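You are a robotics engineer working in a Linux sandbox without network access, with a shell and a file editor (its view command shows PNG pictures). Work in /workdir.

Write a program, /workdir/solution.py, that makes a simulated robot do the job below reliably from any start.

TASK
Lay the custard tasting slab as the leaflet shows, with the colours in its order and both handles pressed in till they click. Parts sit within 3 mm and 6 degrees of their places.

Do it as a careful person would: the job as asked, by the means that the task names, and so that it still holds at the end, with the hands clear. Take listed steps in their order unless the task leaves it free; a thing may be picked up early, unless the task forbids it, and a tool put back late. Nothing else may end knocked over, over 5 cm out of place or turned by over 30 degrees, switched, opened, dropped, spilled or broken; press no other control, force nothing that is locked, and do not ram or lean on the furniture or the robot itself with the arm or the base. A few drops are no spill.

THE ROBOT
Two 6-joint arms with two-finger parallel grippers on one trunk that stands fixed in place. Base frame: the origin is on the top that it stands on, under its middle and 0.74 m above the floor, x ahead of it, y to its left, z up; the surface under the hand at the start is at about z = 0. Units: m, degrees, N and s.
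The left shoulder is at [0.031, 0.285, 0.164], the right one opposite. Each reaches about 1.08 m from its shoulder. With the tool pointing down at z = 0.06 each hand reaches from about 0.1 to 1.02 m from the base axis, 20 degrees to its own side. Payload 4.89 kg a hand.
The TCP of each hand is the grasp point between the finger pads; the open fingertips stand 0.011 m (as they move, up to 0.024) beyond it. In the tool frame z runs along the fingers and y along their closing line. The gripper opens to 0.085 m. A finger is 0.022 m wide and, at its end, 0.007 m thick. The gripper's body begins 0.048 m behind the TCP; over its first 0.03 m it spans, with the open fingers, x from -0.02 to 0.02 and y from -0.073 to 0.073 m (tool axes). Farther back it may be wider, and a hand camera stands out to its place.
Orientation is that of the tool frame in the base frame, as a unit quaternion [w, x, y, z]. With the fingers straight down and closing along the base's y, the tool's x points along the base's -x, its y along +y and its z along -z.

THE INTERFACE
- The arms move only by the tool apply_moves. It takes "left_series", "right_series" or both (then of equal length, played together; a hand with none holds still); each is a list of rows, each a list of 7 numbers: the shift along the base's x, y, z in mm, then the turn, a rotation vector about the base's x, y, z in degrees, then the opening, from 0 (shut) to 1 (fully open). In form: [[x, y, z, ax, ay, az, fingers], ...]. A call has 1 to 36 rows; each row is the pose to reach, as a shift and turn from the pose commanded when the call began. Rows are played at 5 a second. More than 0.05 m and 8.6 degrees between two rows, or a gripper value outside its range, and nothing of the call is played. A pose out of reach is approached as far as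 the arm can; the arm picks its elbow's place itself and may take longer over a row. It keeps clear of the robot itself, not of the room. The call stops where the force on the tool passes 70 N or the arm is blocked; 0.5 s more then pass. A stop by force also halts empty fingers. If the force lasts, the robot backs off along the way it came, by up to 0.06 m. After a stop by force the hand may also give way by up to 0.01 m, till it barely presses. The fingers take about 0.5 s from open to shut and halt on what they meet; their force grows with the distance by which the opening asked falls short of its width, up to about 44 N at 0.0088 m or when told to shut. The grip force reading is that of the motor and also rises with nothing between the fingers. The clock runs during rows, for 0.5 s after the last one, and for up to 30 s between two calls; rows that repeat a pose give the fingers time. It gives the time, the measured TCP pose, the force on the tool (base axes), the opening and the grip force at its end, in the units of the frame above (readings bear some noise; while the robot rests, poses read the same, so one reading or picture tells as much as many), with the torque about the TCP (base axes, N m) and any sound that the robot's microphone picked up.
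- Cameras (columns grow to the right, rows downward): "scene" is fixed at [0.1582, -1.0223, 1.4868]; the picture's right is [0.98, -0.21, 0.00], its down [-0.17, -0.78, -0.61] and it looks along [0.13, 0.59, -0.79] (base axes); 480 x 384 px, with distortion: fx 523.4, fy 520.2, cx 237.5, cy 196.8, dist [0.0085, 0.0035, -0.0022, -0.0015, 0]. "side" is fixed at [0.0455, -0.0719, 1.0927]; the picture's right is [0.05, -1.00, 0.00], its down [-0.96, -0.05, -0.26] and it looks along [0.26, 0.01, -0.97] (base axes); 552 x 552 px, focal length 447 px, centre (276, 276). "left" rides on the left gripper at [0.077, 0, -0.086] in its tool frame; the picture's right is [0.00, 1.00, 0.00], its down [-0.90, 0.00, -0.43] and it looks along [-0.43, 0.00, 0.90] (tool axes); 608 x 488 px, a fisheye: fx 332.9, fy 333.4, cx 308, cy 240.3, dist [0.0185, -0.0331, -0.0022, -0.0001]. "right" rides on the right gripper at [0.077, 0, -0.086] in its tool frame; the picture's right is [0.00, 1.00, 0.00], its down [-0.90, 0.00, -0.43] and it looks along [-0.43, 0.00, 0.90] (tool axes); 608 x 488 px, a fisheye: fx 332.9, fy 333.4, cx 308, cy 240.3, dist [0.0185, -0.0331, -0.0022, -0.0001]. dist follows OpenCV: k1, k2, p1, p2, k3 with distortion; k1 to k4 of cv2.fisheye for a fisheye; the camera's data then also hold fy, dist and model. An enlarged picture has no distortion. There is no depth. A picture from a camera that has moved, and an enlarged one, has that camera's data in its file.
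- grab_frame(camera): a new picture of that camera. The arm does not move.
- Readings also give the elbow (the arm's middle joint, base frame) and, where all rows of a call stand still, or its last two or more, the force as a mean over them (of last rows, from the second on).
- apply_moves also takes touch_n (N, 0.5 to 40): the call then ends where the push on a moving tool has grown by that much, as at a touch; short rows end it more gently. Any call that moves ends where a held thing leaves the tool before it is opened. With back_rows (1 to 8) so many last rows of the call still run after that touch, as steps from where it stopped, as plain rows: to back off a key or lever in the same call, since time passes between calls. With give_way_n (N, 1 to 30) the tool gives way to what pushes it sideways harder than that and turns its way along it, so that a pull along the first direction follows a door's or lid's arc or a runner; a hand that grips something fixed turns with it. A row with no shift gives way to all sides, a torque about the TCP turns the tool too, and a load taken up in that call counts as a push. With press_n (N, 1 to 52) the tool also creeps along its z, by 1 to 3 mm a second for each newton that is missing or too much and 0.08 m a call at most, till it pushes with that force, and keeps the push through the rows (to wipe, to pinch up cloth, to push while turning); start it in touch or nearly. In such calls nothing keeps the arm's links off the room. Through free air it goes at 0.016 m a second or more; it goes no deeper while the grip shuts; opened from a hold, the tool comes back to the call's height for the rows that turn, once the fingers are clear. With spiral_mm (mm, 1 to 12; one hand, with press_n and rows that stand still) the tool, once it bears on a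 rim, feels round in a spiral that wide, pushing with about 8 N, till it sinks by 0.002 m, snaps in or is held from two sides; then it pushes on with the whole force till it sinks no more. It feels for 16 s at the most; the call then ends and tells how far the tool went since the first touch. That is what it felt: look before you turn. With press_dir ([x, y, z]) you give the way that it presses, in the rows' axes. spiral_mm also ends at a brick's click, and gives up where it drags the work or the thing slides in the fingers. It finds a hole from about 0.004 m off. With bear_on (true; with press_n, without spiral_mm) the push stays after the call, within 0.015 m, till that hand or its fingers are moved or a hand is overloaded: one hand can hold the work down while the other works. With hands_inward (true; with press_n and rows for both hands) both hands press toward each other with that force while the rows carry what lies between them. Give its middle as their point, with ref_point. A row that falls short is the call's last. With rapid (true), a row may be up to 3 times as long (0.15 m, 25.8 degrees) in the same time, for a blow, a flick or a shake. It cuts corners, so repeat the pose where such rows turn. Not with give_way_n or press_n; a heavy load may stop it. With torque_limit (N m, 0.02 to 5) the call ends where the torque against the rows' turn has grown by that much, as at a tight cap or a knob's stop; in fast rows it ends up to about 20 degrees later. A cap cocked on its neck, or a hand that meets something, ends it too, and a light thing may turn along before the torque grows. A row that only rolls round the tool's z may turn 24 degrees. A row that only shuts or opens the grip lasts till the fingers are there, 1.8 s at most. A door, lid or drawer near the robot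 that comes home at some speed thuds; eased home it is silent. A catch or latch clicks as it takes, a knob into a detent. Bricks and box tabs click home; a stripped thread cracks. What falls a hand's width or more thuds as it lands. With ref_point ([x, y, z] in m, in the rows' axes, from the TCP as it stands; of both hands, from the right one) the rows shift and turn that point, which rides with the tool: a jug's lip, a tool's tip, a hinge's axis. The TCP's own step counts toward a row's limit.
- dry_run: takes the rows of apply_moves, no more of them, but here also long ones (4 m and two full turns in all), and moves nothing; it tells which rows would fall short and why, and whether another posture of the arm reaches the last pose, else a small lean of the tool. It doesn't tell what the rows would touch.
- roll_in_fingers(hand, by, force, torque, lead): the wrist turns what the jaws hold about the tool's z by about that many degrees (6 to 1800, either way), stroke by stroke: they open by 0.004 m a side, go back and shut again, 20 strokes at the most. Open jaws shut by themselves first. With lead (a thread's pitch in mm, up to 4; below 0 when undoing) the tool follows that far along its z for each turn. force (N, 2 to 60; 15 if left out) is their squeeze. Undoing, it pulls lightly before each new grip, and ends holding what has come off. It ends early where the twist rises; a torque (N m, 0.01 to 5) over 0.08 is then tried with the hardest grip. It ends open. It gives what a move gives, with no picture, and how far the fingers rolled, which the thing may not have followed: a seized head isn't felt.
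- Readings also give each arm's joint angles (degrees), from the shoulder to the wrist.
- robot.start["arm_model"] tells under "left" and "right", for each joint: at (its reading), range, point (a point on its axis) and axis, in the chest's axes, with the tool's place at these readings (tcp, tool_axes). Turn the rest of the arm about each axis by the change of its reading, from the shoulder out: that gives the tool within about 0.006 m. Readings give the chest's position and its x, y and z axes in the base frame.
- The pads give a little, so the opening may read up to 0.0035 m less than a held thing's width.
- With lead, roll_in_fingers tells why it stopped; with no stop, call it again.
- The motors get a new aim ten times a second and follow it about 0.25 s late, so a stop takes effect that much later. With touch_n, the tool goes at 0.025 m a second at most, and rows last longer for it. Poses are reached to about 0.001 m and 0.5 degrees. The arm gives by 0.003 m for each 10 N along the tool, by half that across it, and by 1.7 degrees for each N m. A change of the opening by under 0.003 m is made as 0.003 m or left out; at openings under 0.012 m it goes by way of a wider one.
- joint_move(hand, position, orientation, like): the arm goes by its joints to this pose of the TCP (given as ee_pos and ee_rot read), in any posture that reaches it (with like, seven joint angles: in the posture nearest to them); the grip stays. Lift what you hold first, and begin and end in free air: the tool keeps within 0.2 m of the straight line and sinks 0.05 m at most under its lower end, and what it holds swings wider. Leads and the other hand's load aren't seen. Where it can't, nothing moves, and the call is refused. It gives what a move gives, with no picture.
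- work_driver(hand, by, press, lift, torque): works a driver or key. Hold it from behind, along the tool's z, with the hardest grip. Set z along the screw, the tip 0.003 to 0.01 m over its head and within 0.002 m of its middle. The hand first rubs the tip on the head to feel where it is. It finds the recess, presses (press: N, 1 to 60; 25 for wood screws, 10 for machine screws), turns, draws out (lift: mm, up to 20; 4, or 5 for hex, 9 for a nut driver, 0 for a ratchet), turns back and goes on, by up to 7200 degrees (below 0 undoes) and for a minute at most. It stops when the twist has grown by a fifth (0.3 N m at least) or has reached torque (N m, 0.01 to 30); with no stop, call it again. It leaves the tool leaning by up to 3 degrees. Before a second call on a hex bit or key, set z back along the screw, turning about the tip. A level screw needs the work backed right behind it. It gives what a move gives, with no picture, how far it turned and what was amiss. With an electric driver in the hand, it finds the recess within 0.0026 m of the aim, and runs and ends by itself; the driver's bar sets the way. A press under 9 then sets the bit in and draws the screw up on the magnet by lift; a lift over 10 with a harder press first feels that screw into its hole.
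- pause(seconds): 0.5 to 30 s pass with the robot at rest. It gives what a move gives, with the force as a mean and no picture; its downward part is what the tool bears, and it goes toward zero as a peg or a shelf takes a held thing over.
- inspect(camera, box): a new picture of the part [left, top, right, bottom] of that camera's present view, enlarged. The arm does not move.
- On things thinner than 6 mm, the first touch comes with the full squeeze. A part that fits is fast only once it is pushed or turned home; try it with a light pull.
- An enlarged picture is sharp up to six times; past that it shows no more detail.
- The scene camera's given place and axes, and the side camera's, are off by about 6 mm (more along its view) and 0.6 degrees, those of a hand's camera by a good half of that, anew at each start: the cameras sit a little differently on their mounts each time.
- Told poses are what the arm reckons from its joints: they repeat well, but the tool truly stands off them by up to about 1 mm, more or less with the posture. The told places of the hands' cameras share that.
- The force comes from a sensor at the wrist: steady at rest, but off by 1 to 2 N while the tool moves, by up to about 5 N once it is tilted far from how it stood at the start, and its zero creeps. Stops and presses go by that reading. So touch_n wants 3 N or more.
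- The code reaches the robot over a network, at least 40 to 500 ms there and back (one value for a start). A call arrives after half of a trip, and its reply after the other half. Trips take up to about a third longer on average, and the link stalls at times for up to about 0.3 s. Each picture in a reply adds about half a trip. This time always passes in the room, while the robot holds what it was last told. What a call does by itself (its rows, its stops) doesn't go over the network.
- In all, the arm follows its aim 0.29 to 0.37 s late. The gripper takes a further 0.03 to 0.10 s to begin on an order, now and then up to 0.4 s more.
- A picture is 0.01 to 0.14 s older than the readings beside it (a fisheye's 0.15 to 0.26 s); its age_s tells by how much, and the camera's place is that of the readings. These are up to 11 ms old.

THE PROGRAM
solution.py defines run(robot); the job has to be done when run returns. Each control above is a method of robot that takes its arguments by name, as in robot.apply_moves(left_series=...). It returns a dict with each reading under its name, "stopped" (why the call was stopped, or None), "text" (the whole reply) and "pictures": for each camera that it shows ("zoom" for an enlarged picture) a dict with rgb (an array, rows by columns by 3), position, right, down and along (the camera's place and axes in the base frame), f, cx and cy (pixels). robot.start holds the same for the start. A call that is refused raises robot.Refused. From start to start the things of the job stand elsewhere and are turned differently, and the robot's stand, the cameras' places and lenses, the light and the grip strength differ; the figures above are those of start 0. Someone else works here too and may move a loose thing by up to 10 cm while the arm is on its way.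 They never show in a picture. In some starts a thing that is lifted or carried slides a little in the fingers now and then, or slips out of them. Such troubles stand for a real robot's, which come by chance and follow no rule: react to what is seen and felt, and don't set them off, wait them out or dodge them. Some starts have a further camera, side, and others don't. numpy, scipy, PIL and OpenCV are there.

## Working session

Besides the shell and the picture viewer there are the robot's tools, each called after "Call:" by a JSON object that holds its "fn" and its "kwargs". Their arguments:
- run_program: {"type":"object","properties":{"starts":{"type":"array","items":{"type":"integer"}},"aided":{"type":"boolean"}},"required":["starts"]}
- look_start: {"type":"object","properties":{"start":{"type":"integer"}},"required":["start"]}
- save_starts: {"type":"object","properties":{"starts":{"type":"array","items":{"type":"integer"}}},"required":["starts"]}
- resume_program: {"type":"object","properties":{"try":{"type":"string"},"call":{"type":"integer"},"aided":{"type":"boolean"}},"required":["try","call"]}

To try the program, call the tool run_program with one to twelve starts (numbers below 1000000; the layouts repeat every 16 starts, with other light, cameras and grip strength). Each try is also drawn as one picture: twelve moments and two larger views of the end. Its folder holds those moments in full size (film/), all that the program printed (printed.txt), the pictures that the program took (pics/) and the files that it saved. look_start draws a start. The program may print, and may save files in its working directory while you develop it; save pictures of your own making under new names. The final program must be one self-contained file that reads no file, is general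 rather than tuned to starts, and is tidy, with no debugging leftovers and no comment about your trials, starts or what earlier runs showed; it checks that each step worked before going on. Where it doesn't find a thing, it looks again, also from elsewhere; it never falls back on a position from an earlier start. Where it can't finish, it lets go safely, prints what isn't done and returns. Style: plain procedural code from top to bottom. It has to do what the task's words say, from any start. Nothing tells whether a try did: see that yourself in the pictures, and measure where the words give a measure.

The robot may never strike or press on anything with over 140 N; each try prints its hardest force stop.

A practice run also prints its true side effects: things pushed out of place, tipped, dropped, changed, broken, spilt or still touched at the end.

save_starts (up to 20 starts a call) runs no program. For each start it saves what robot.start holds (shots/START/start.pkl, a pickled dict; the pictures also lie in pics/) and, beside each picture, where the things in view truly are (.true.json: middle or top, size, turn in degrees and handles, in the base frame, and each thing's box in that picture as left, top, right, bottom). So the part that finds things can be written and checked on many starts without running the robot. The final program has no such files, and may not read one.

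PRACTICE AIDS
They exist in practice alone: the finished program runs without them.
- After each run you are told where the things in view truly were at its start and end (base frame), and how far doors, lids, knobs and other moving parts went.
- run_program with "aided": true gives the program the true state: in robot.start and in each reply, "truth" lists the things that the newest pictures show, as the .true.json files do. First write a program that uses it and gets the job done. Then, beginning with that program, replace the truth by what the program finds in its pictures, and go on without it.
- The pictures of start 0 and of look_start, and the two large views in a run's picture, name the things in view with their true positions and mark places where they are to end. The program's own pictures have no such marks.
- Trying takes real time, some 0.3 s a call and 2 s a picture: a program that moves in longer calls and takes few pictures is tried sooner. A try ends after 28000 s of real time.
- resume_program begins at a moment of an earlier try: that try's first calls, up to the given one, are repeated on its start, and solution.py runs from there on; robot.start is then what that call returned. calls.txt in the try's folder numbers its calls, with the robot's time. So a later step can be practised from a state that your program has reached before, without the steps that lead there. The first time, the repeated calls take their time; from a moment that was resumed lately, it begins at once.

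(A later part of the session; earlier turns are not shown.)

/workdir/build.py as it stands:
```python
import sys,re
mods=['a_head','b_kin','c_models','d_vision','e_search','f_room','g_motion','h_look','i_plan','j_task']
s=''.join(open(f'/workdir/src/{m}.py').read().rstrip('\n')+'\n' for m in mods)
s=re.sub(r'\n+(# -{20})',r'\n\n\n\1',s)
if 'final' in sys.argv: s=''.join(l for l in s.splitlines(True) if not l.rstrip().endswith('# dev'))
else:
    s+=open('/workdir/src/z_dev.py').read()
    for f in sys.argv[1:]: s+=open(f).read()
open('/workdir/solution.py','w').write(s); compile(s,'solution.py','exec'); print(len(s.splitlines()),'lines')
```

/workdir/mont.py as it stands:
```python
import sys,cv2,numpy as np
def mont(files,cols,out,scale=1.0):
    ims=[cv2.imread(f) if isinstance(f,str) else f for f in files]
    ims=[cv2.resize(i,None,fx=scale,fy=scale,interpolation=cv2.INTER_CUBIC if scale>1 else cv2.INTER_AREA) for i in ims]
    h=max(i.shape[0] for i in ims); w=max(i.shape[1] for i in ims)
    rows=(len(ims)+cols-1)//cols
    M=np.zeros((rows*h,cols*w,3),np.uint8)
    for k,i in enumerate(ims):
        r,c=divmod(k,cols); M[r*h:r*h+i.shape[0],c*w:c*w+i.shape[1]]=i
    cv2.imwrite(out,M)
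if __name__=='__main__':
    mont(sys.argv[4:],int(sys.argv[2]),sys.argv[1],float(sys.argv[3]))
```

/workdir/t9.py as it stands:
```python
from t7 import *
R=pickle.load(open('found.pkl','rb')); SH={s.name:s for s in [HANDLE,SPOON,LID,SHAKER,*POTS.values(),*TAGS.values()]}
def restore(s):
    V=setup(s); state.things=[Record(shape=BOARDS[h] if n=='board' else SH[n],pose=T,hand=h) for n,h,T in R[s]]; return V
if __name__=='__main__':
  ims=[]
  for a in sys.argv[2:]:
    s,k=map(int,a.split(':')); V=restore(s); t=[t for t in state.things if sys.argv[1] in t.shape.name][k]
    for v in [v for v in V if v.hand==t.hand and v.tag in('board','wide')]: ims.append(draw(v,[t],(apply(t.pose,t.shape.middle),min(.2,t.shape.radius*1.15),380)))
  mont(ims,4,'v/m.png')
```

View /workdir/runs/012_start16/film.png

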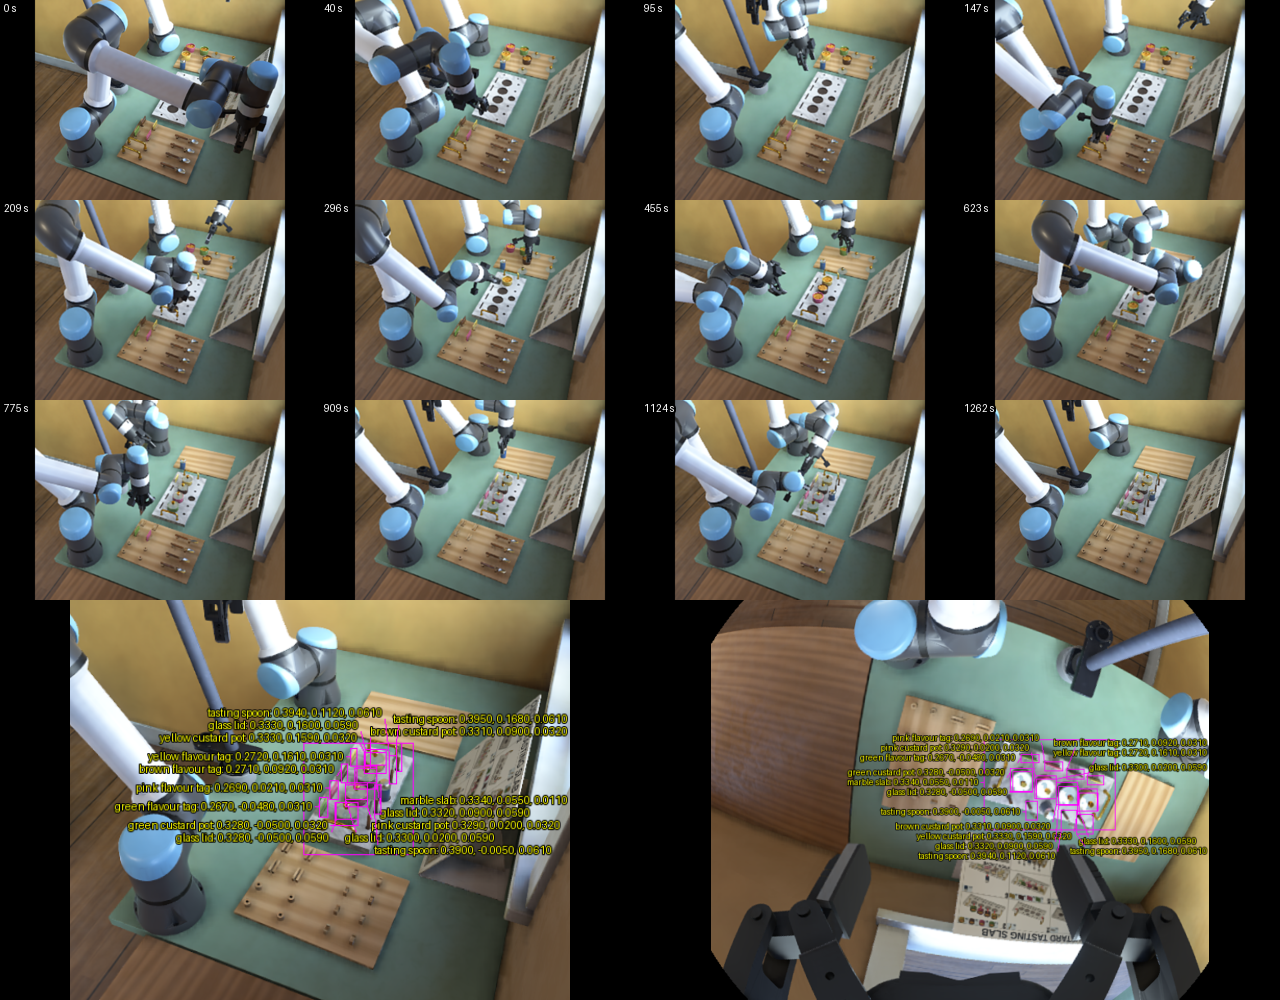

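```bash
cd /workdir
ls runs/012_start16 | head -20; du -sh runs/012_start16; grep -v '   pic' runs/012_start16/log.txt | cut -c1-170 | head -120
```

```text
001_slab_slab.jpg
001_slab_slab.pkl
002_survey_slab.jpg
002_survey_slab.pkl
003_slab_slab.jpg
003_slab_slab.pkl
004_survey_slab.jpg
004_survey_slab.pkl
005_pre_handle.jpg
005_pre_handle.pkl
006_hold_handle.jpg
006_hold_handle.pkl
007_done_handle.jpg
007_done_handle.pkl
008_pre_handle.jpg
008_pre_handle.pkl
009_hold_handle.jpg
009_hold_handle.pkl
010_done_handle.jpg
010_done_handle.pkl
81M	runs/012_start16
  34   43 calibrate right 0.950 (0.966 0.497) [0.335 0.0540 0.0225] [0.0002 -0.0009 0.0022] [0.0329 0.0908 -0.311]
  34   44 calibrate right 0.950 (0.966 0.498) [0.335 0.0540 0.0225] [0.0002 -0.0009 0.0022] [0.0329 0.0909 -0.311]
  34   44 order None [0.592 0.208 0.0001]
 101  130 calibrate left 0.972 (0.974 0.511) [0.334 0.0548 0.0224] [-0.0022 0.0009 -0.0072] [0.115 0.124 -0.347]
 101  130 calibrate left 0.972 (0.974 0.514) [0.334 0.0548 0.0224] [-0.0022 0.0009 -0.0072] [0.115 0.124 -0.349]
 107  137 walls (0.642 0.730)
 127  170 missing ()
 127  170 JOB handle at -162 mm
 127  170 plan handle [0.259 -0.314 0.0366] (right 1.1 [0.0000 0.0000 0.0000] 0.0250 10.3)
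 139  183 pregrasp handle 1.0 mm[-0.1 0.0 0.2] deg[0.3 0.1 0.3]
 146  190 at mm[0.0 0.2 0.1] deg[0.1 -0.1 0.0] (-0.600 0.400 -0.400) False
 147  192 grip right handle 0.0088 0.0090 (-0.100 0.600 0.100)
 150  196 carry right 0.766 None
 162  219 register right 1.0 mm[1.6 -1.0 0.1] deg[-0.0 -0.0 0.1]
 162  219 register left 1.0 mm[-0.2 -1.3 -0.4] deg[-0.0 -0.0 -0.0]
 162  219 hold handle 0.972 mm[0.2 -0.8 -0.0] deg[-1.5 -0.1 -0.3]
 170  229 lower 4 mm[-0.3 1.0 1.3] deg[-0.2 0.1 0.1] (0.500 0.200 1.0) True 0
 172  231 lower 16 mm[-0.1 1.1 1.1] deg[-0.2 0.2 0.1] (-0.900 -1.7 11.3) False 0
 173  233    | right 2 heard: snap
 173  233 lower 24 mm[0.3 0.4 0.2] deg[0.0 0.2 0.0] (-1.3 -4.6 20.8) False 1
 180  243 register right 1.0 mm[1.5 -0.8 -0.0] deg[-0.1 0.0 0.1]
 180  243 register left 0.994 mm[-0.1 -1.5 -0.5] deg[-0.0 -0.0 -0.0]
 180  243 verify handle 0.991 0.0005 0.708 mm[0.0 0.2 0.3] deg[0.7 -0.0 0.2]
 180  243 JOB handle at 162 mm
 180  243 plan handle [0.257 -0.364 0.0365] (right 0.886 [0.0000 0.0100 0.0000] 0.0250 10.1)
 188  254 pregrasp handle 0.993 mm[-0.5 0.2 0.2] deg[0.4 0.1 0.2]
 198  264 at mm[0.0 -0.4 0.7] deg[0.2 -0.0 -0.2] (-0.100 -0.100 0.200) False
 199  267 grip right handle 0.0088 0.0090 (-0.100 0.100 0.600)
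 202  271 carry right 0.384 None
 213  294 register right 1.0 mm[0.6 -0.7 -0.1] deg[0.1 -0.1 0.1]
 213  294 register left 1.0 mm[-1.2 -0.8 -0.8] deg[0.1 -0.0 0.0]
 213  294 hold handle 0.985 mm[0.0 -0.9 -0.5] deg[-1.7 -0.1 -0.5]
 220  304 lower 4 mm[0.6 0.2 1.6] deg[-0.4 0.0 -0.1] (0.0000 -0.200 0.700) True 0
 222  307 lower 16 mm[1.0 0.4 1.1] deg[-0.5 0.4 -0.1] (-1.4 -1.2 13.6) False 0
 223  310    | right 2 heard: snap
 223  310 lower 24 mm[0.5 0.2 0.2] deg[-0.2 0.2 0.0] (-6.9 -4.5 27.1) False 1
 230  321 register right 1.0 mm[0.6 -0.4 -0.3] deg[0.1 -0.0 0.1]
 230  321 register left 1.0 mm[-1.2 -0.9 -0.9] deg[0.1 -0.0 0.0]
 230  321 verify handle 0.967 0.0005 0.502 mm[0.2 -0.3 0.4] deg[0.5 -0.1 -0.1]
 230  321 JOB yellow pot at -105 mm
 230  321 plan yellow pot [0.253 0.384 0.0274] (left 0.947 [0.0000 0.0000 0.0300] 0.0724 15.2)
 240  332 pregrasp yellow pot 0.981 mm[-0.3 0.6 -0.4] deg[-0.3 -0.5 0.0]
 249  344 at mm[0.0 -0.1 -0.6] deg[-0.0 0.0 -0.0] (-1.0 0.200 1.0) False
 251  347 grip left yellow pot 0.0552 0.0564 (-0.400 0.200 0.900)
 254  354 carry left 0.447 None
 267  382 register left 0.964 mm[0.3 -0.6 -0.4] deg[-0.0 -0.1 0.0]
 267  382 register right 1.0 mm[1.5 -0.5 -0.2] deg[-0.0 -0.1 -0.0]
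 267  382 hold yellow pot 0.842 mm[-0.3 0.0 -0.1] deg[0.6 0.8 0.2]
 275  393 lower 4 mm[-0.0 -0.1 5.6] deg[-0.1 0.2 -0.0] (0.500 -0.300 -1.8) True 0
 276  396 lower 7 mm[0.2 -0.2 0.1] deg[-0.0 0.3 -0.0] (0.600 -0.400 -0.100) True 0
 283  406 register left 1.0 mm[0.0 -0.7 -0.4] deg[-0.1 -0.0 0.0]
 283  406 register right 1.0 mm[1.5 -0.4 -0.4] deg[-0.1 -0.1 -0.1]
 283  406 verify yellow pot 0.891 0.0006 0.717 mm[0.4 -0.1 -0.2] deg[0.7 -0.1 0.9]
 283  406 JOB brown pot at -35 mm
 283  406 plan brown pot [0.379 0.389 0.0266] (left 0.692 [0.0000 0.0000 0.0300] 0.0724 0.919)
 290  413 pregrasp brown pot 0.839 mm[-0.1 0.4 0.5] deg[0.2 -0.7 -0.1]
 300  424 at mm[-0.1 -0.9 0.2] deg[-0.2 -0.1 -0.3] (-0.500 -0.100 -0.600) False
 302  427 grip left brown pot 0.0540 0.0564 (0.100 -0.100 -0.100)
 305  431 carry left 0.384 None
 325  469 register left 1.0 mm[0.0 0.4 0.2] deg[-0.1 0.1 -0.0]
 325  469 register right 0.979 mm[1.3 -0.5 0.2] deg[0.1 -0.0 0.1]
 325  469 hold brown pot 0.817 mm[0.3 0.3 0.1] deg[-0.6 0.5 -0.0]
 333  482 lower 4 mm[-0.5 -0.0 -0.4] deg[-0.2 -0.1 0.1] (0.300 0.100 0.600) True 0
 339  492 register left 1.0 mm[-0.0 0.1 0.2] deg[-0.1 0.1 0.0]
 339  492 register right 0.985 mm[1.1 -0.5 -0.2] deg[0.1 -0.1 0.2]
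 339  492 verify brown pot 0.884 0.0009 0.929 mm[-0.6 0.0 -0.9] deg[0.0 0.9 0.1]
 339  492 JOB pink pot at 35 mm
 339  492 plan pink pot [0.253 0.472 0.0277] (left 1.0 [0.0000 0.0000 0.0300] 0.0724 15.3)
 346  499 pregrasp pink pot 0.991 mm[-0.3 0.5 -0.5] deg[-0.2 -0.5 -0.0]
 357  515 MISHAP pink pot at 35 mm the left hand touched something on its way
 392  558 recheck green pot 0.884 mm[0.2 0.3 -0.1] deg[0.2 -0.4 1.1]
 392  558 recheck lid 0.911 mm[0.0 0.1 -0.0] deg[-0.7 0.0 -0.4]
 392  558 recheck shaker 0.861 mm[0.2 0.1 -0.2] deg[0.1 -0.0 0.2]
 392  559 plan pink pot [0.259 0.410 0.0275] (left 1.0 [0.0000 0.0000 0.0300] 0.0724 15.0)
 398  566 pregrasp pink pot 0.993 mm[0.2 0.0 -0.3] deg[-0.1 -0.4 -0.0]
 409  579 at mm[0.2 0.6 -0.2] deg[-0.2 0.2 -0.4] (0.0000 0.300 1.1) False
 411  582 grip left pink pot 0.0552 0.0564 (-0.400 0.100 0.800)
 414  586 carry left 0.557 None
 427  609 register left 0.958 mm[-0.3 -0.3 0.2] deg[0.0 0.0 -0.0]
 427  609 register right 0.926 mm[0.6 -1.3 0.3] deg[-0.1 -0.0 0.1]
 427  609 hold pink pot 0.791 mm[-0.1 0.1 -0.6] deg[-0.1 1.3 0.0]
 434  618 lower 4 mm[0.3 0.1 0.1] deg[-0.4 -0.1 -0.0] (0.900 -1.3 -0.900) True 0
 440  627 register left 0.981 mm[-0.4 -0.2 -0.0] deg[0.0 -0.0 0.0]
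 440  627 register right 0.955 mm[0.7 -1.2 0.2] deg[-0.0 -0.0 0.1]
 440  627 verify pink pot 0.935 0.0013 1.2 mm[0.4 0.1 -1.3] deg[1.0 -0.6 0.0]
 440  627 JOB green pot at 105 mm
 440  627 plan green pot [0.340 0.472 0.0272] (left 0.891 [0.0000 0.0000 0.0300] 0.0724 0.680)
 450  636 pregrasp green pot 0.936 mm[-0.3 -0.1 -0.0] deg[0.0 -0.8 -0.1]
 460  646 at mm[-0.1 -0.2 0.4] deg[0.5 -0.1 -0.2] (0.0000 -0.200 0.500) False
 462  649 grip left green pot 0.0552 0.0564 (0.300 -0.100 0.400)
 465  652 carry left 0.526 None
 483  685 register left 0.993 mm[-0.3 0.3 0.1] deg[0.1 0.1 0.1]
 483  685 register right 1.0 mm[0.2 -0.5 -0.6] deg[0.0 -0.0 0.1]
 483  685 hold green pot 0.911 mm[0.3 -0.1 0.1] deg[-0.6 1.1 0.1]
 491  695 lower 4 mm[0.5 0.0 -0.1] deg[-0.2 0.1 -0.1] (0.100 -0.600 1.4) True 0
 497  706 register left 1.0 mm[-0.2 0.7 -0.2] deg[0.1 0.1 0.1]
 497  706 register right 1.0 mm[0.1 -0.5 -0.8] deg[0.1 -0.1 0.1]
 497  706 verify green pot 0.870 0.0007 1.1 mm[-0.2 0.2 -0.7] deg[0.3 1.0 -0.3]
 497  706 JOB lid at -105 mm
 497  706 plan lid [0.381 0.296 0.0250] (left 0.604 [0.0000 0.0000 0.0245] 0.0320 0.522)
 503  712 pregrasp lid 0.960 mm[-0.2 0.2 -0.3] deg[-0.3 -0.1 -0.0]
 510  718 at mm[-0.1 -0.2 0.3] deg[0.1 -0.1 -0.0] (0.0000 0.0000 0.600) False
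 511  720 grip left lid 0.0155 0.0160 (0.100 -0.200 0.400)
 514  724 carry left 0.300 None
 521  742 register left 1.0 mm[0.3 0.0 -0.1] deg[-0.1 -0.0 0.0]
 521  743 register right 0.986 mm[0.2 0.1 -1.0] deg[0.0 -0.2 0.0]
 521  743 hold lid 0.905 mm[0.5 -0.1 -0.3] deg[0.3 -0.5 0.0]
 529  753 lower 4 mm[0.5 -0.1 0.7] deg[0.0 -0.2 0.1] (0.100 -0.100 0.700) True 0
 536  763 register left 1.0 mm[0.2 -0.2 -0.4] deg[-0.0 0.0 0.0]
 536  763 register right 0.985 mm[0.2 0.1 -1.0] deg[0.0 -0.2 0.0]
 536  763 verify lid 0.904 0.0010 0.447 mm[1.0 -0.1 0.5] deg[0.3 -0.4 0.3]
 536  763 JOB lid at -35 mm
 536  763 plan lid [0.526 0.368 0.0254] (left 0.729 [0.0000 0.0000 0.0245] 0.0320 1.5)
 540  768 pregrasp lid 0.955 mm[0.3 -0.2 -1.1] deg[-0.2 1.6 -0.0]
 551  777 at mm[-0.3 0.7 -0.0] deg[-0.4 -0.1 0.4] (0.0000 0.0000 0.800) False
 552  779 grip left lid 0.0160 0.0160 (0.400 0.500 0.600)
 555  783 carry left 0.342 None
 564  801 register left 1.0 mm[-0.0 0.0 0.2] deg[-0.0 0.1 -0.0]
 564  801 register right 1.0 mm[0.6 -0.4 -0.7] deg[0.0 -0.2 0.1]
 564  801 hold lid 0.899 mm[1.2 0.2 -0.7] deg[-0.1 -3.5 0.0]
```

```bash
cd /workdir && grep -v '   pic\|register' runs/012_start16/log.txt | cut -c1-150 | awk '$1>=564' | grep -v ' at mm'
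```

```text
 564  801 hold lid 0.899 mm[1.2 0.2 -0.7] deg[-0.1 -3.5 0.0]
 566  808 hold lid 0.900 mm[-0.1 -0.4 0.1] deg[0.2 -0.1 0.0]
 574  818 lower 4 mm[0.6 -0.0 1.1] deg[-0.2 -0.1 -0.2] (-0.700 0.700 1.0) True 0
 581  828 verify lid 0.913 0.0010 0.230 mm[1.0 -0.1 0.3] deg[0.0 -0.2 -0.1]
 581  828 JOB lid at 35 mm
 581  828 plan lid [0.416 0.472 0.0253] (left 0.708 [0.0000 0.0000 0.0245] 0.0320 0.253)
 586  834 pregrasp lid 0.986 mm[0.1 -0.2 -0.3] deg[0.1 -0.1 0.1]
 596  845 grip left lid 0.0160 0.0160 (0.200 0.0000 1.4)
 598  849 carry left 0.401 None
 608  870 hold lid 0.902 mm[0.7 -0.1 -0.3] deg[0.2 -0.5 0.0]
 617  882 lower 4 mm[0.4 0.2 0.6] deg[0.1 0.1 0.1] (0.0000 -0.200 1.4) True 0
 623  893 verify lid 0.918 0.0007 0.594 mm[0.7 -0.2 0.3] deg[-0.1 -0.6 0.6]
 623  894 JOB lid at 105 mm
 623  894 plan lid [0.520 0.464 0.0254] (left 0.857 [0.0000 0.0000 0.0245] 0.0320 2.4)
 630  901 pregrasp lid 0.986 mm[0.4 -0.0 -0.9] deg[-0.9 0.7 0.0]
 642  915 grip left lid 0.0155 0.0160 (-0.400 -0.100 0.500)
 645  919 carry left 0.475 None
 666  957 hold lid 0.917 mm[1.2 -0.4 -0.6] deg[0.3 -4.1 0.0]
 669  964 hold lid 0.904 mm[0.1 0.3 0.2] deg[0.0 -0.0 0.0]
 677  974 lower 4 mm[0.7 -0.7 0.7] deg[0.1 0.2 0.3] (-0.200 -0.600 0.900) True 0
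 683  983 verify lid 0.921 0.0013 0.304 mm[1.1 -0.7 0.5] deg[-0.0 -0.3 0.2]
 683  983 JOB yellow tag at -105 mm
 683  983 plan yellow tag [0.289 -0.185 0.0277] (right 0.930 [0.0000 0.0000 0.0280] 0.0190 1.4)
 700  999 pregrasp yellow tag 0.988 mm[0.7 0.5 0.1] deg[-0.0 1.1 -0.7]
 710 1009 grip right yellow tag 0.0027 0.0030 (-1.0 0.300 0.900)
 712 1014 carry right 0.593 None
 719 1028 MISHAP yellow tag at -105 mm the left arm finds no free way
 722 1033 carry right 0.593 None
 726 1042 MISHAP yellow tag at -105 mm the left arm finds no free way
 729 1048 carry right 0.593 None
 741 1072 hold yellow tag 0.970 mm[-1.0 -0.2 0.8] deg[0.5 -0.9 -0.8]
 748 1085 lower 4 mm[-0.8 -0.4 -0.0] deg[0.2 -0.2 -0.2] (0.0000 0.300 1.6) True 0
 755 1096 verify yellow tag 0.990 0.0008 0.813 mm[-0.5 -0.0 -0.7] deg[0.2 0.6 -0.5]
 755 1096 JOB brown tag at -35 mm
 755 1096 plan brown tag [0.229 -0.183 0.0274] (right 0.887 [0.0000 0.0000 0.0280] 0.0190 1.2)
 760 1101 pregrasp brown tag 0.956 mm[1.4 1.0 0.0] deg[0.1 0.7 -0.3]
 772 1114 grip right brown tag 0.0027 0.0030 (0.100 0.400 0.700)
 775 1118 carry right 0.508 None
 783 1137 hold brown tag 0.854 mm[-0.5 -0.3 0.3] deg[0.1 -0.4 -1.0]
 791 1148 lower 4 mm[-0.2 0.9 6.6] deg[-0.2 0.2 -0.4] (0.400 -0.800 0.700) True 0
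 793 1153 lower 7 mm[-0.2 0.7 0.3] deg[-0.1 0.1 -0.3] (0.100 -0.100 1.5) True 0
 799 1164 verify brown tag 0.835 0.0006 0.396 mm[-0.1 0.6 0.3] deg[0.1 0.1 -0.4]
 799 1164 JOB pink tag at 35 mm
 799 1164 plan pink tag [0.286 -0.250 0.0279] (right 0.810 [0.0000 0.0000 0.0280] 0.0190 0.719)
 805 1170 pregrasp pink tag 0.984 mm[0.8 0.3 0.0] deg[-0.1 -0.6 0.3]
 816 1185 grip right pink tag 0.0027 0.0030 (-0.200 0.200 0.300)
 818 1189 carry right 0.429 None
 827 1209 hold pink tag 0.978 mm[-0.2 -0.2 0.5] deg[0.2 -0.1 -0.7]
 835 1221 lower 4 mm[-0.2 0.1 -0.3] deg[-0.1 0.3 -0.4] (-0.100 0.100 1.4) True 0
 842 1233 verify pink tag 0.980 0.0014 2.6 mm[0.9 0.2 -1.2] deg[1.3 -0.4 2.2]
 842 1233 JOB green tag at 105 mm
 842 1233 plan green tag [0.226 -0.248 0.0276] (right 0.888 [0.0000 0.0000 0.0280] 0.0190 15.4)
 846 1240 pregrasp green tag 0.984 mm[0.8 1.3 0.0] deg[-0.1 -0.3 0.7]
 858 1253 grip right green tag 0.0027 0.0030 (-0.200 0.0000 1.0)
 861 1258 carry right 0.465 None
 869 1277 hold green tag 0.954 mm[0.3 -0.5 0.5] deg[-0.0 -0.2 -0.8]
 877 1289 lower 4 mm[-0.9 0.3 0.3] deg[0.1 -0.4 0.3] (-0.300 -0.400 1.4) True 0
 884 1300 verify green tag 0.997 0.0007 0.675 mm[-0.3 -0.2 -0.6] deg[-0.6 0.0 0.4]
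 884 1300 JOB shaker at 0 mm
 884 1300 plan shaker [0.264 0.288 0.0405] (left 0.910 [0.0000 0.0000 0.0440] 0.0486 0.661)
 889 1305 pregrasp shaker 0.803 mm[-0.2 0.2 -0.1] deg[-0.2 -0.5 0.0]
 901 1317 grip left shaker 0.0315 0.0326 (0.200 -0.400 0.200)
 904 1321 carry left 0.412 None
 921 1352 hold shaker 0.898 mm[-0.5 0.4 0.2] deg[-0.1 0.2 -0.0]
 927 1361 lower 4 mm[0.4 -0.1 0.7] deg[0.1 0.0 0.0] (0.500 -0.800 0.700) True 0
 934 1370 verify shaker 0.888 0.0011 0.855 mm[-0.6 -0.2 1.0] deg[0.4 0.7 0.1]
 934 1370 JOB spoon at -115 mm
 934 1372 plan spoon [0.447 -0.201 0.0233] (right 4.2 [0.0000 0.0000 -0.0250] 0.0248 0.502)
 943 1380 pregrasp spoon 0.905 mm[1.6 0.2 0.3] deg[-0.3 0.4 -1.1]
 954 1392 grip right spoon 0.0080 0.0088 (0.300 0.100 0.800)
 957 1395 carry right None 3.2
 970 1416 hold spoon 0.841 mm[0.5 -0.5 -0.7] deg[-2.1 0.9 -0.1]
 979 1427 grip left spoon 0.0088 0.0088 (-2.3 2.5 0.300)
 983 1435 carry left 0.353 None
 995 1456 hold spoon 0.853 mm[0.6 0.1 -0.5] deg[0.5 0.4 9.4]
 998 1464 hold spoon 0.860 mm[0.4 0.2 -0.3] deg[-0.1 -0.7 -0.9]
1007 1475 lower 4 mm[0.3 -0.2 -1.0] deg[0.1 -0.3 -0.0] (-0.200 -0.200 1.0) True 0
1013 1486 verify spoon 0.923 0.0015 1.7 mm[0.8 -0.6 -1.1] deg[-0.7 -0.5 1.5]
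1013 1486 JOB spoon at -58 mm
1013 1487 plan spoon [0.445 -0.254 0.0244] (right 4.2 [0.0000 0.0000 -0.0250] 0.0248 1.6)
1021 1494 pregrasp spoon 0.803 mm[0.8 0.2 -0.3] deg[-0.3 -1.0 -0.9]
1033 1504 grip right spoon 0.0084 0.0088 (0.600 0.200 -0.300)
1035 1507 carry right None 3.3
1046 1524 hold spoon 0.891 mm[-0.8 -0.5 -0.9] deg[16.8 1.2 -0.2]
1055 1533 grip left spoon 0.0084 0.0088 (0.0000 2.3 0.400)
1059 1538 carry left 0.380 None
1071 1560 hold spoon 0.899 mm[-1.6 0.3 1.2] deg[0.3 -1.0 1.9]
1079 1570 lower 4 mm[0.6 -0.1 -2.0] deg[-0.2 -0.4 0.1] (0.500 -0.400 1.2) True 0
1085 1580 verify spoon 0.866 0.0020 1.6 mm[1.0 0.4 -1.7] deg[-1.3 0.4 -0.8]
1085 1580 JOB spoon at 58 mm
1085 1582 plan spoon [0.443 -0.307 0.0245] (right 4.2 [0.0000 0.0000 -0.0250] 0.0248 1.5)
1093 1589 pregrasp spoon 0.821 mm[1.1 0.4 0.0] deg[-0.2 -0.0 -0.6]
1105 1599 grip right spoon 0.0084 0.0088 (0.200 -0.600 0.500)
1107 1602 carry right None 3.4
1117 1619 hold spoon 0.795 mm[0.1 -0.1 -0.2] deg[15.0 -0.0 -0.2]
1126 1630 grip left spoon 0.0084 0.0088 (-1.3 0.700 0.300)
1130 1635 carry left 0.468 None
1142 1657 hold spoon 0.840 mm[-0.5 -0.1 1.5] deg[0.2 2.7 -1.7]
1145 1664 hold spoon 0.797 mm[0.2 0.1 -0.3] deg[0.3 0.6 -1.0]
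1150 1672 lower 4 mm[-0.1 -0.1 13.4] deg[0.0 0.1 0.2] (0.300 -0.600 0.700) True 0
1151 1676 lower 7 mm[0.1 -0.2 13.3] deg[0.0 0.1 0.2] (0.400 -0.600 1.1) True 0
1153 1680 lower 10 mm[0.1 -0.2 13.3] deg[0.0 0.1 0.2] (1.0 -0.800 1.2) True 0
1159 1697 spiral ]
the left tool went since the first touch: [-0.0017, 0.0012, -0.0159]
chest position: [0.0001, 0.0001, 0.1641]
chest axes: [[1.0, 0.0, 0.0], [0.0, 1.0, 0.0], [0.0, 0.0, 1.0]]
stopped in row 3 (left hand): it sank and bears again, or is held from two sides; the commanded pose is now the measured one mm[-1.5 1.0 -2.7] deg[0.5
1160 1700 lower 7 mm[-1.4 1.0 -2.8] deg[0.5 -0.6 0.1] (-0.300 0.200 2.8) False 0
1166 1715 verify spoon 0.853 0.0016 4.8 mm[0.2 0.8 -1.3] deg[0.0 1.1 -4.7]
1166 1715 JOB spoon at 115 mm
1166 1717 plan spoon [0.441 -0.360 0.0247] (right 4.3 [0.0000 0.0000 -0.0250] 0.0248 1.8)
1175 1724 pregrasp spoon 0.807 mm[1.0 0.4 0.1] deg[-0.2 0.1 -0.7]
1186 1735 grip right spoon 0.0084 0.0088 (0.800 -0.500 0.300)
1189 1738 carry right None 3.4
1205 1761 hold spoon 0.825 mm[0.1 -0.5 0.1] deg[11.7 0.0 -0.0]
1214 1772 grip left spoon 0.0084 0.0088 (-1.4 3.0 1.3)
1219 1777 carry left 0.526 None
1236 1805 hold spoon 0.885 mm[-1.6 0.4 -0.4] deg[0.3 0.1 1.6]
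1244 1815 lower 4 mm[0.7 -0.1 0.0] deg[0.2 -0.1 -0.3] (0.100 -0.700 0.900) True 0
1251 1826 verify spoon 0.849 0.0017 2.5 mm[0.8 0.2 -1.4] deg[-2.1 0.2 -1.3]
```

```bash
cd /workdir && ls runs/012_start16/*.jpg | xargs -n1 basename | tr '\n' ' '; awk '$2>=344 && $2<=362' runs/012_start16/calls.txt | tr '\n' ';'; python mont.py v/m.png 2 0.75 runs/012_start16/{006,007,009,010,012,013}_*.jpg
```

```text
001_slab_slab.jpg 002_survey_slab.jpg 003_slab_slab.jpg 004_survey_slab.jpg 005_pre_handle.jpg 006_hold_handle.jpg 007_done_handle.jpg 008_pre_handle.jpg 009_hold_handle.jpg 010_done_handle.jpg 011_pre_yellow_pot.jpg 012_hold_yellow_pot.jpg 013_done_yellow_pot.jpg 014_pre_brown_pot.jpg 015_hold_brown_pot.jpg 016_done_brown_pot.jpg 017_pre_pink_pot.jpg 018_survey_slab.jpg 019_pre_pink_pot.jpg 020_hold_pink_pot.jpg 021_done_pink_pot.jpg 022_pre_green_pot.jpg 023_hold_green_pot.jpg 024_done_green_pot.jpg 025_pre_lid.jpg 026_hold_lid.jpg 027_done_lid.jpg 028_pre_lid.jpg 029_hold_lid.jpg 030_hold_lid.jpg 031_done_lid.jpg 032_pre_lid.jpg 033_hold_lid.jpg 034_done_lid.jpg 035_pre_lid.jpg 036_hold_lid.jpg 037_hold_lid.jpg 038_done_lid.jpg 039_pre_yellow_tag.jpg 040_hold_yellow_tag.jpg 041_done_yellow_tag.jpg 042_pre_brown_tag.jpg 043_hold_brown_tag.jpg 044_done_brown_tag.jpg 045_pre_pink_tag.jpg 046_hold_pink_tag.jpg 047_done_pink_tag.jpg 048_pre_green_tag.jpg 049_hold_green_tag.jpg 050_done_green_tag.jpg 051_pre_shaker.jpg 052_hold_shaker.jpg 053_done_shaker.jpg 054_pre_spoon.jpg 055_hold_spoon.jpg 056_hold_spoon.jpg 057_hold_spoon.jpg 058_done_spoon.jpg 059_pre_spoon.jpg 060_hold_spoon.jpg 061_hold_spoon.jpg 062_done_spoon.jpg 063_pre_spoon.jpg 064_hold_spoon.jpg 065_hold_spoon.jpg 066_hold_spoon.jpg 067_done_spoon.jpg 068_pre_spoon.jpg 069_hold_spoon.jpg 070_hold_spoon.jpg 071_done_spoon.jpg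 151 346.0 s apply_moves;152 346.4 s inspect;153 348.6 s apply_moves;154 351.1 s apply_moves;155 352.8 s apply_moves;156 354.1 s apply_moves;157 355.4 s apply_moves;158 356.9 s apply_moves;159 359.0 s apply_moves;160 360.2 s apply_moves;
```

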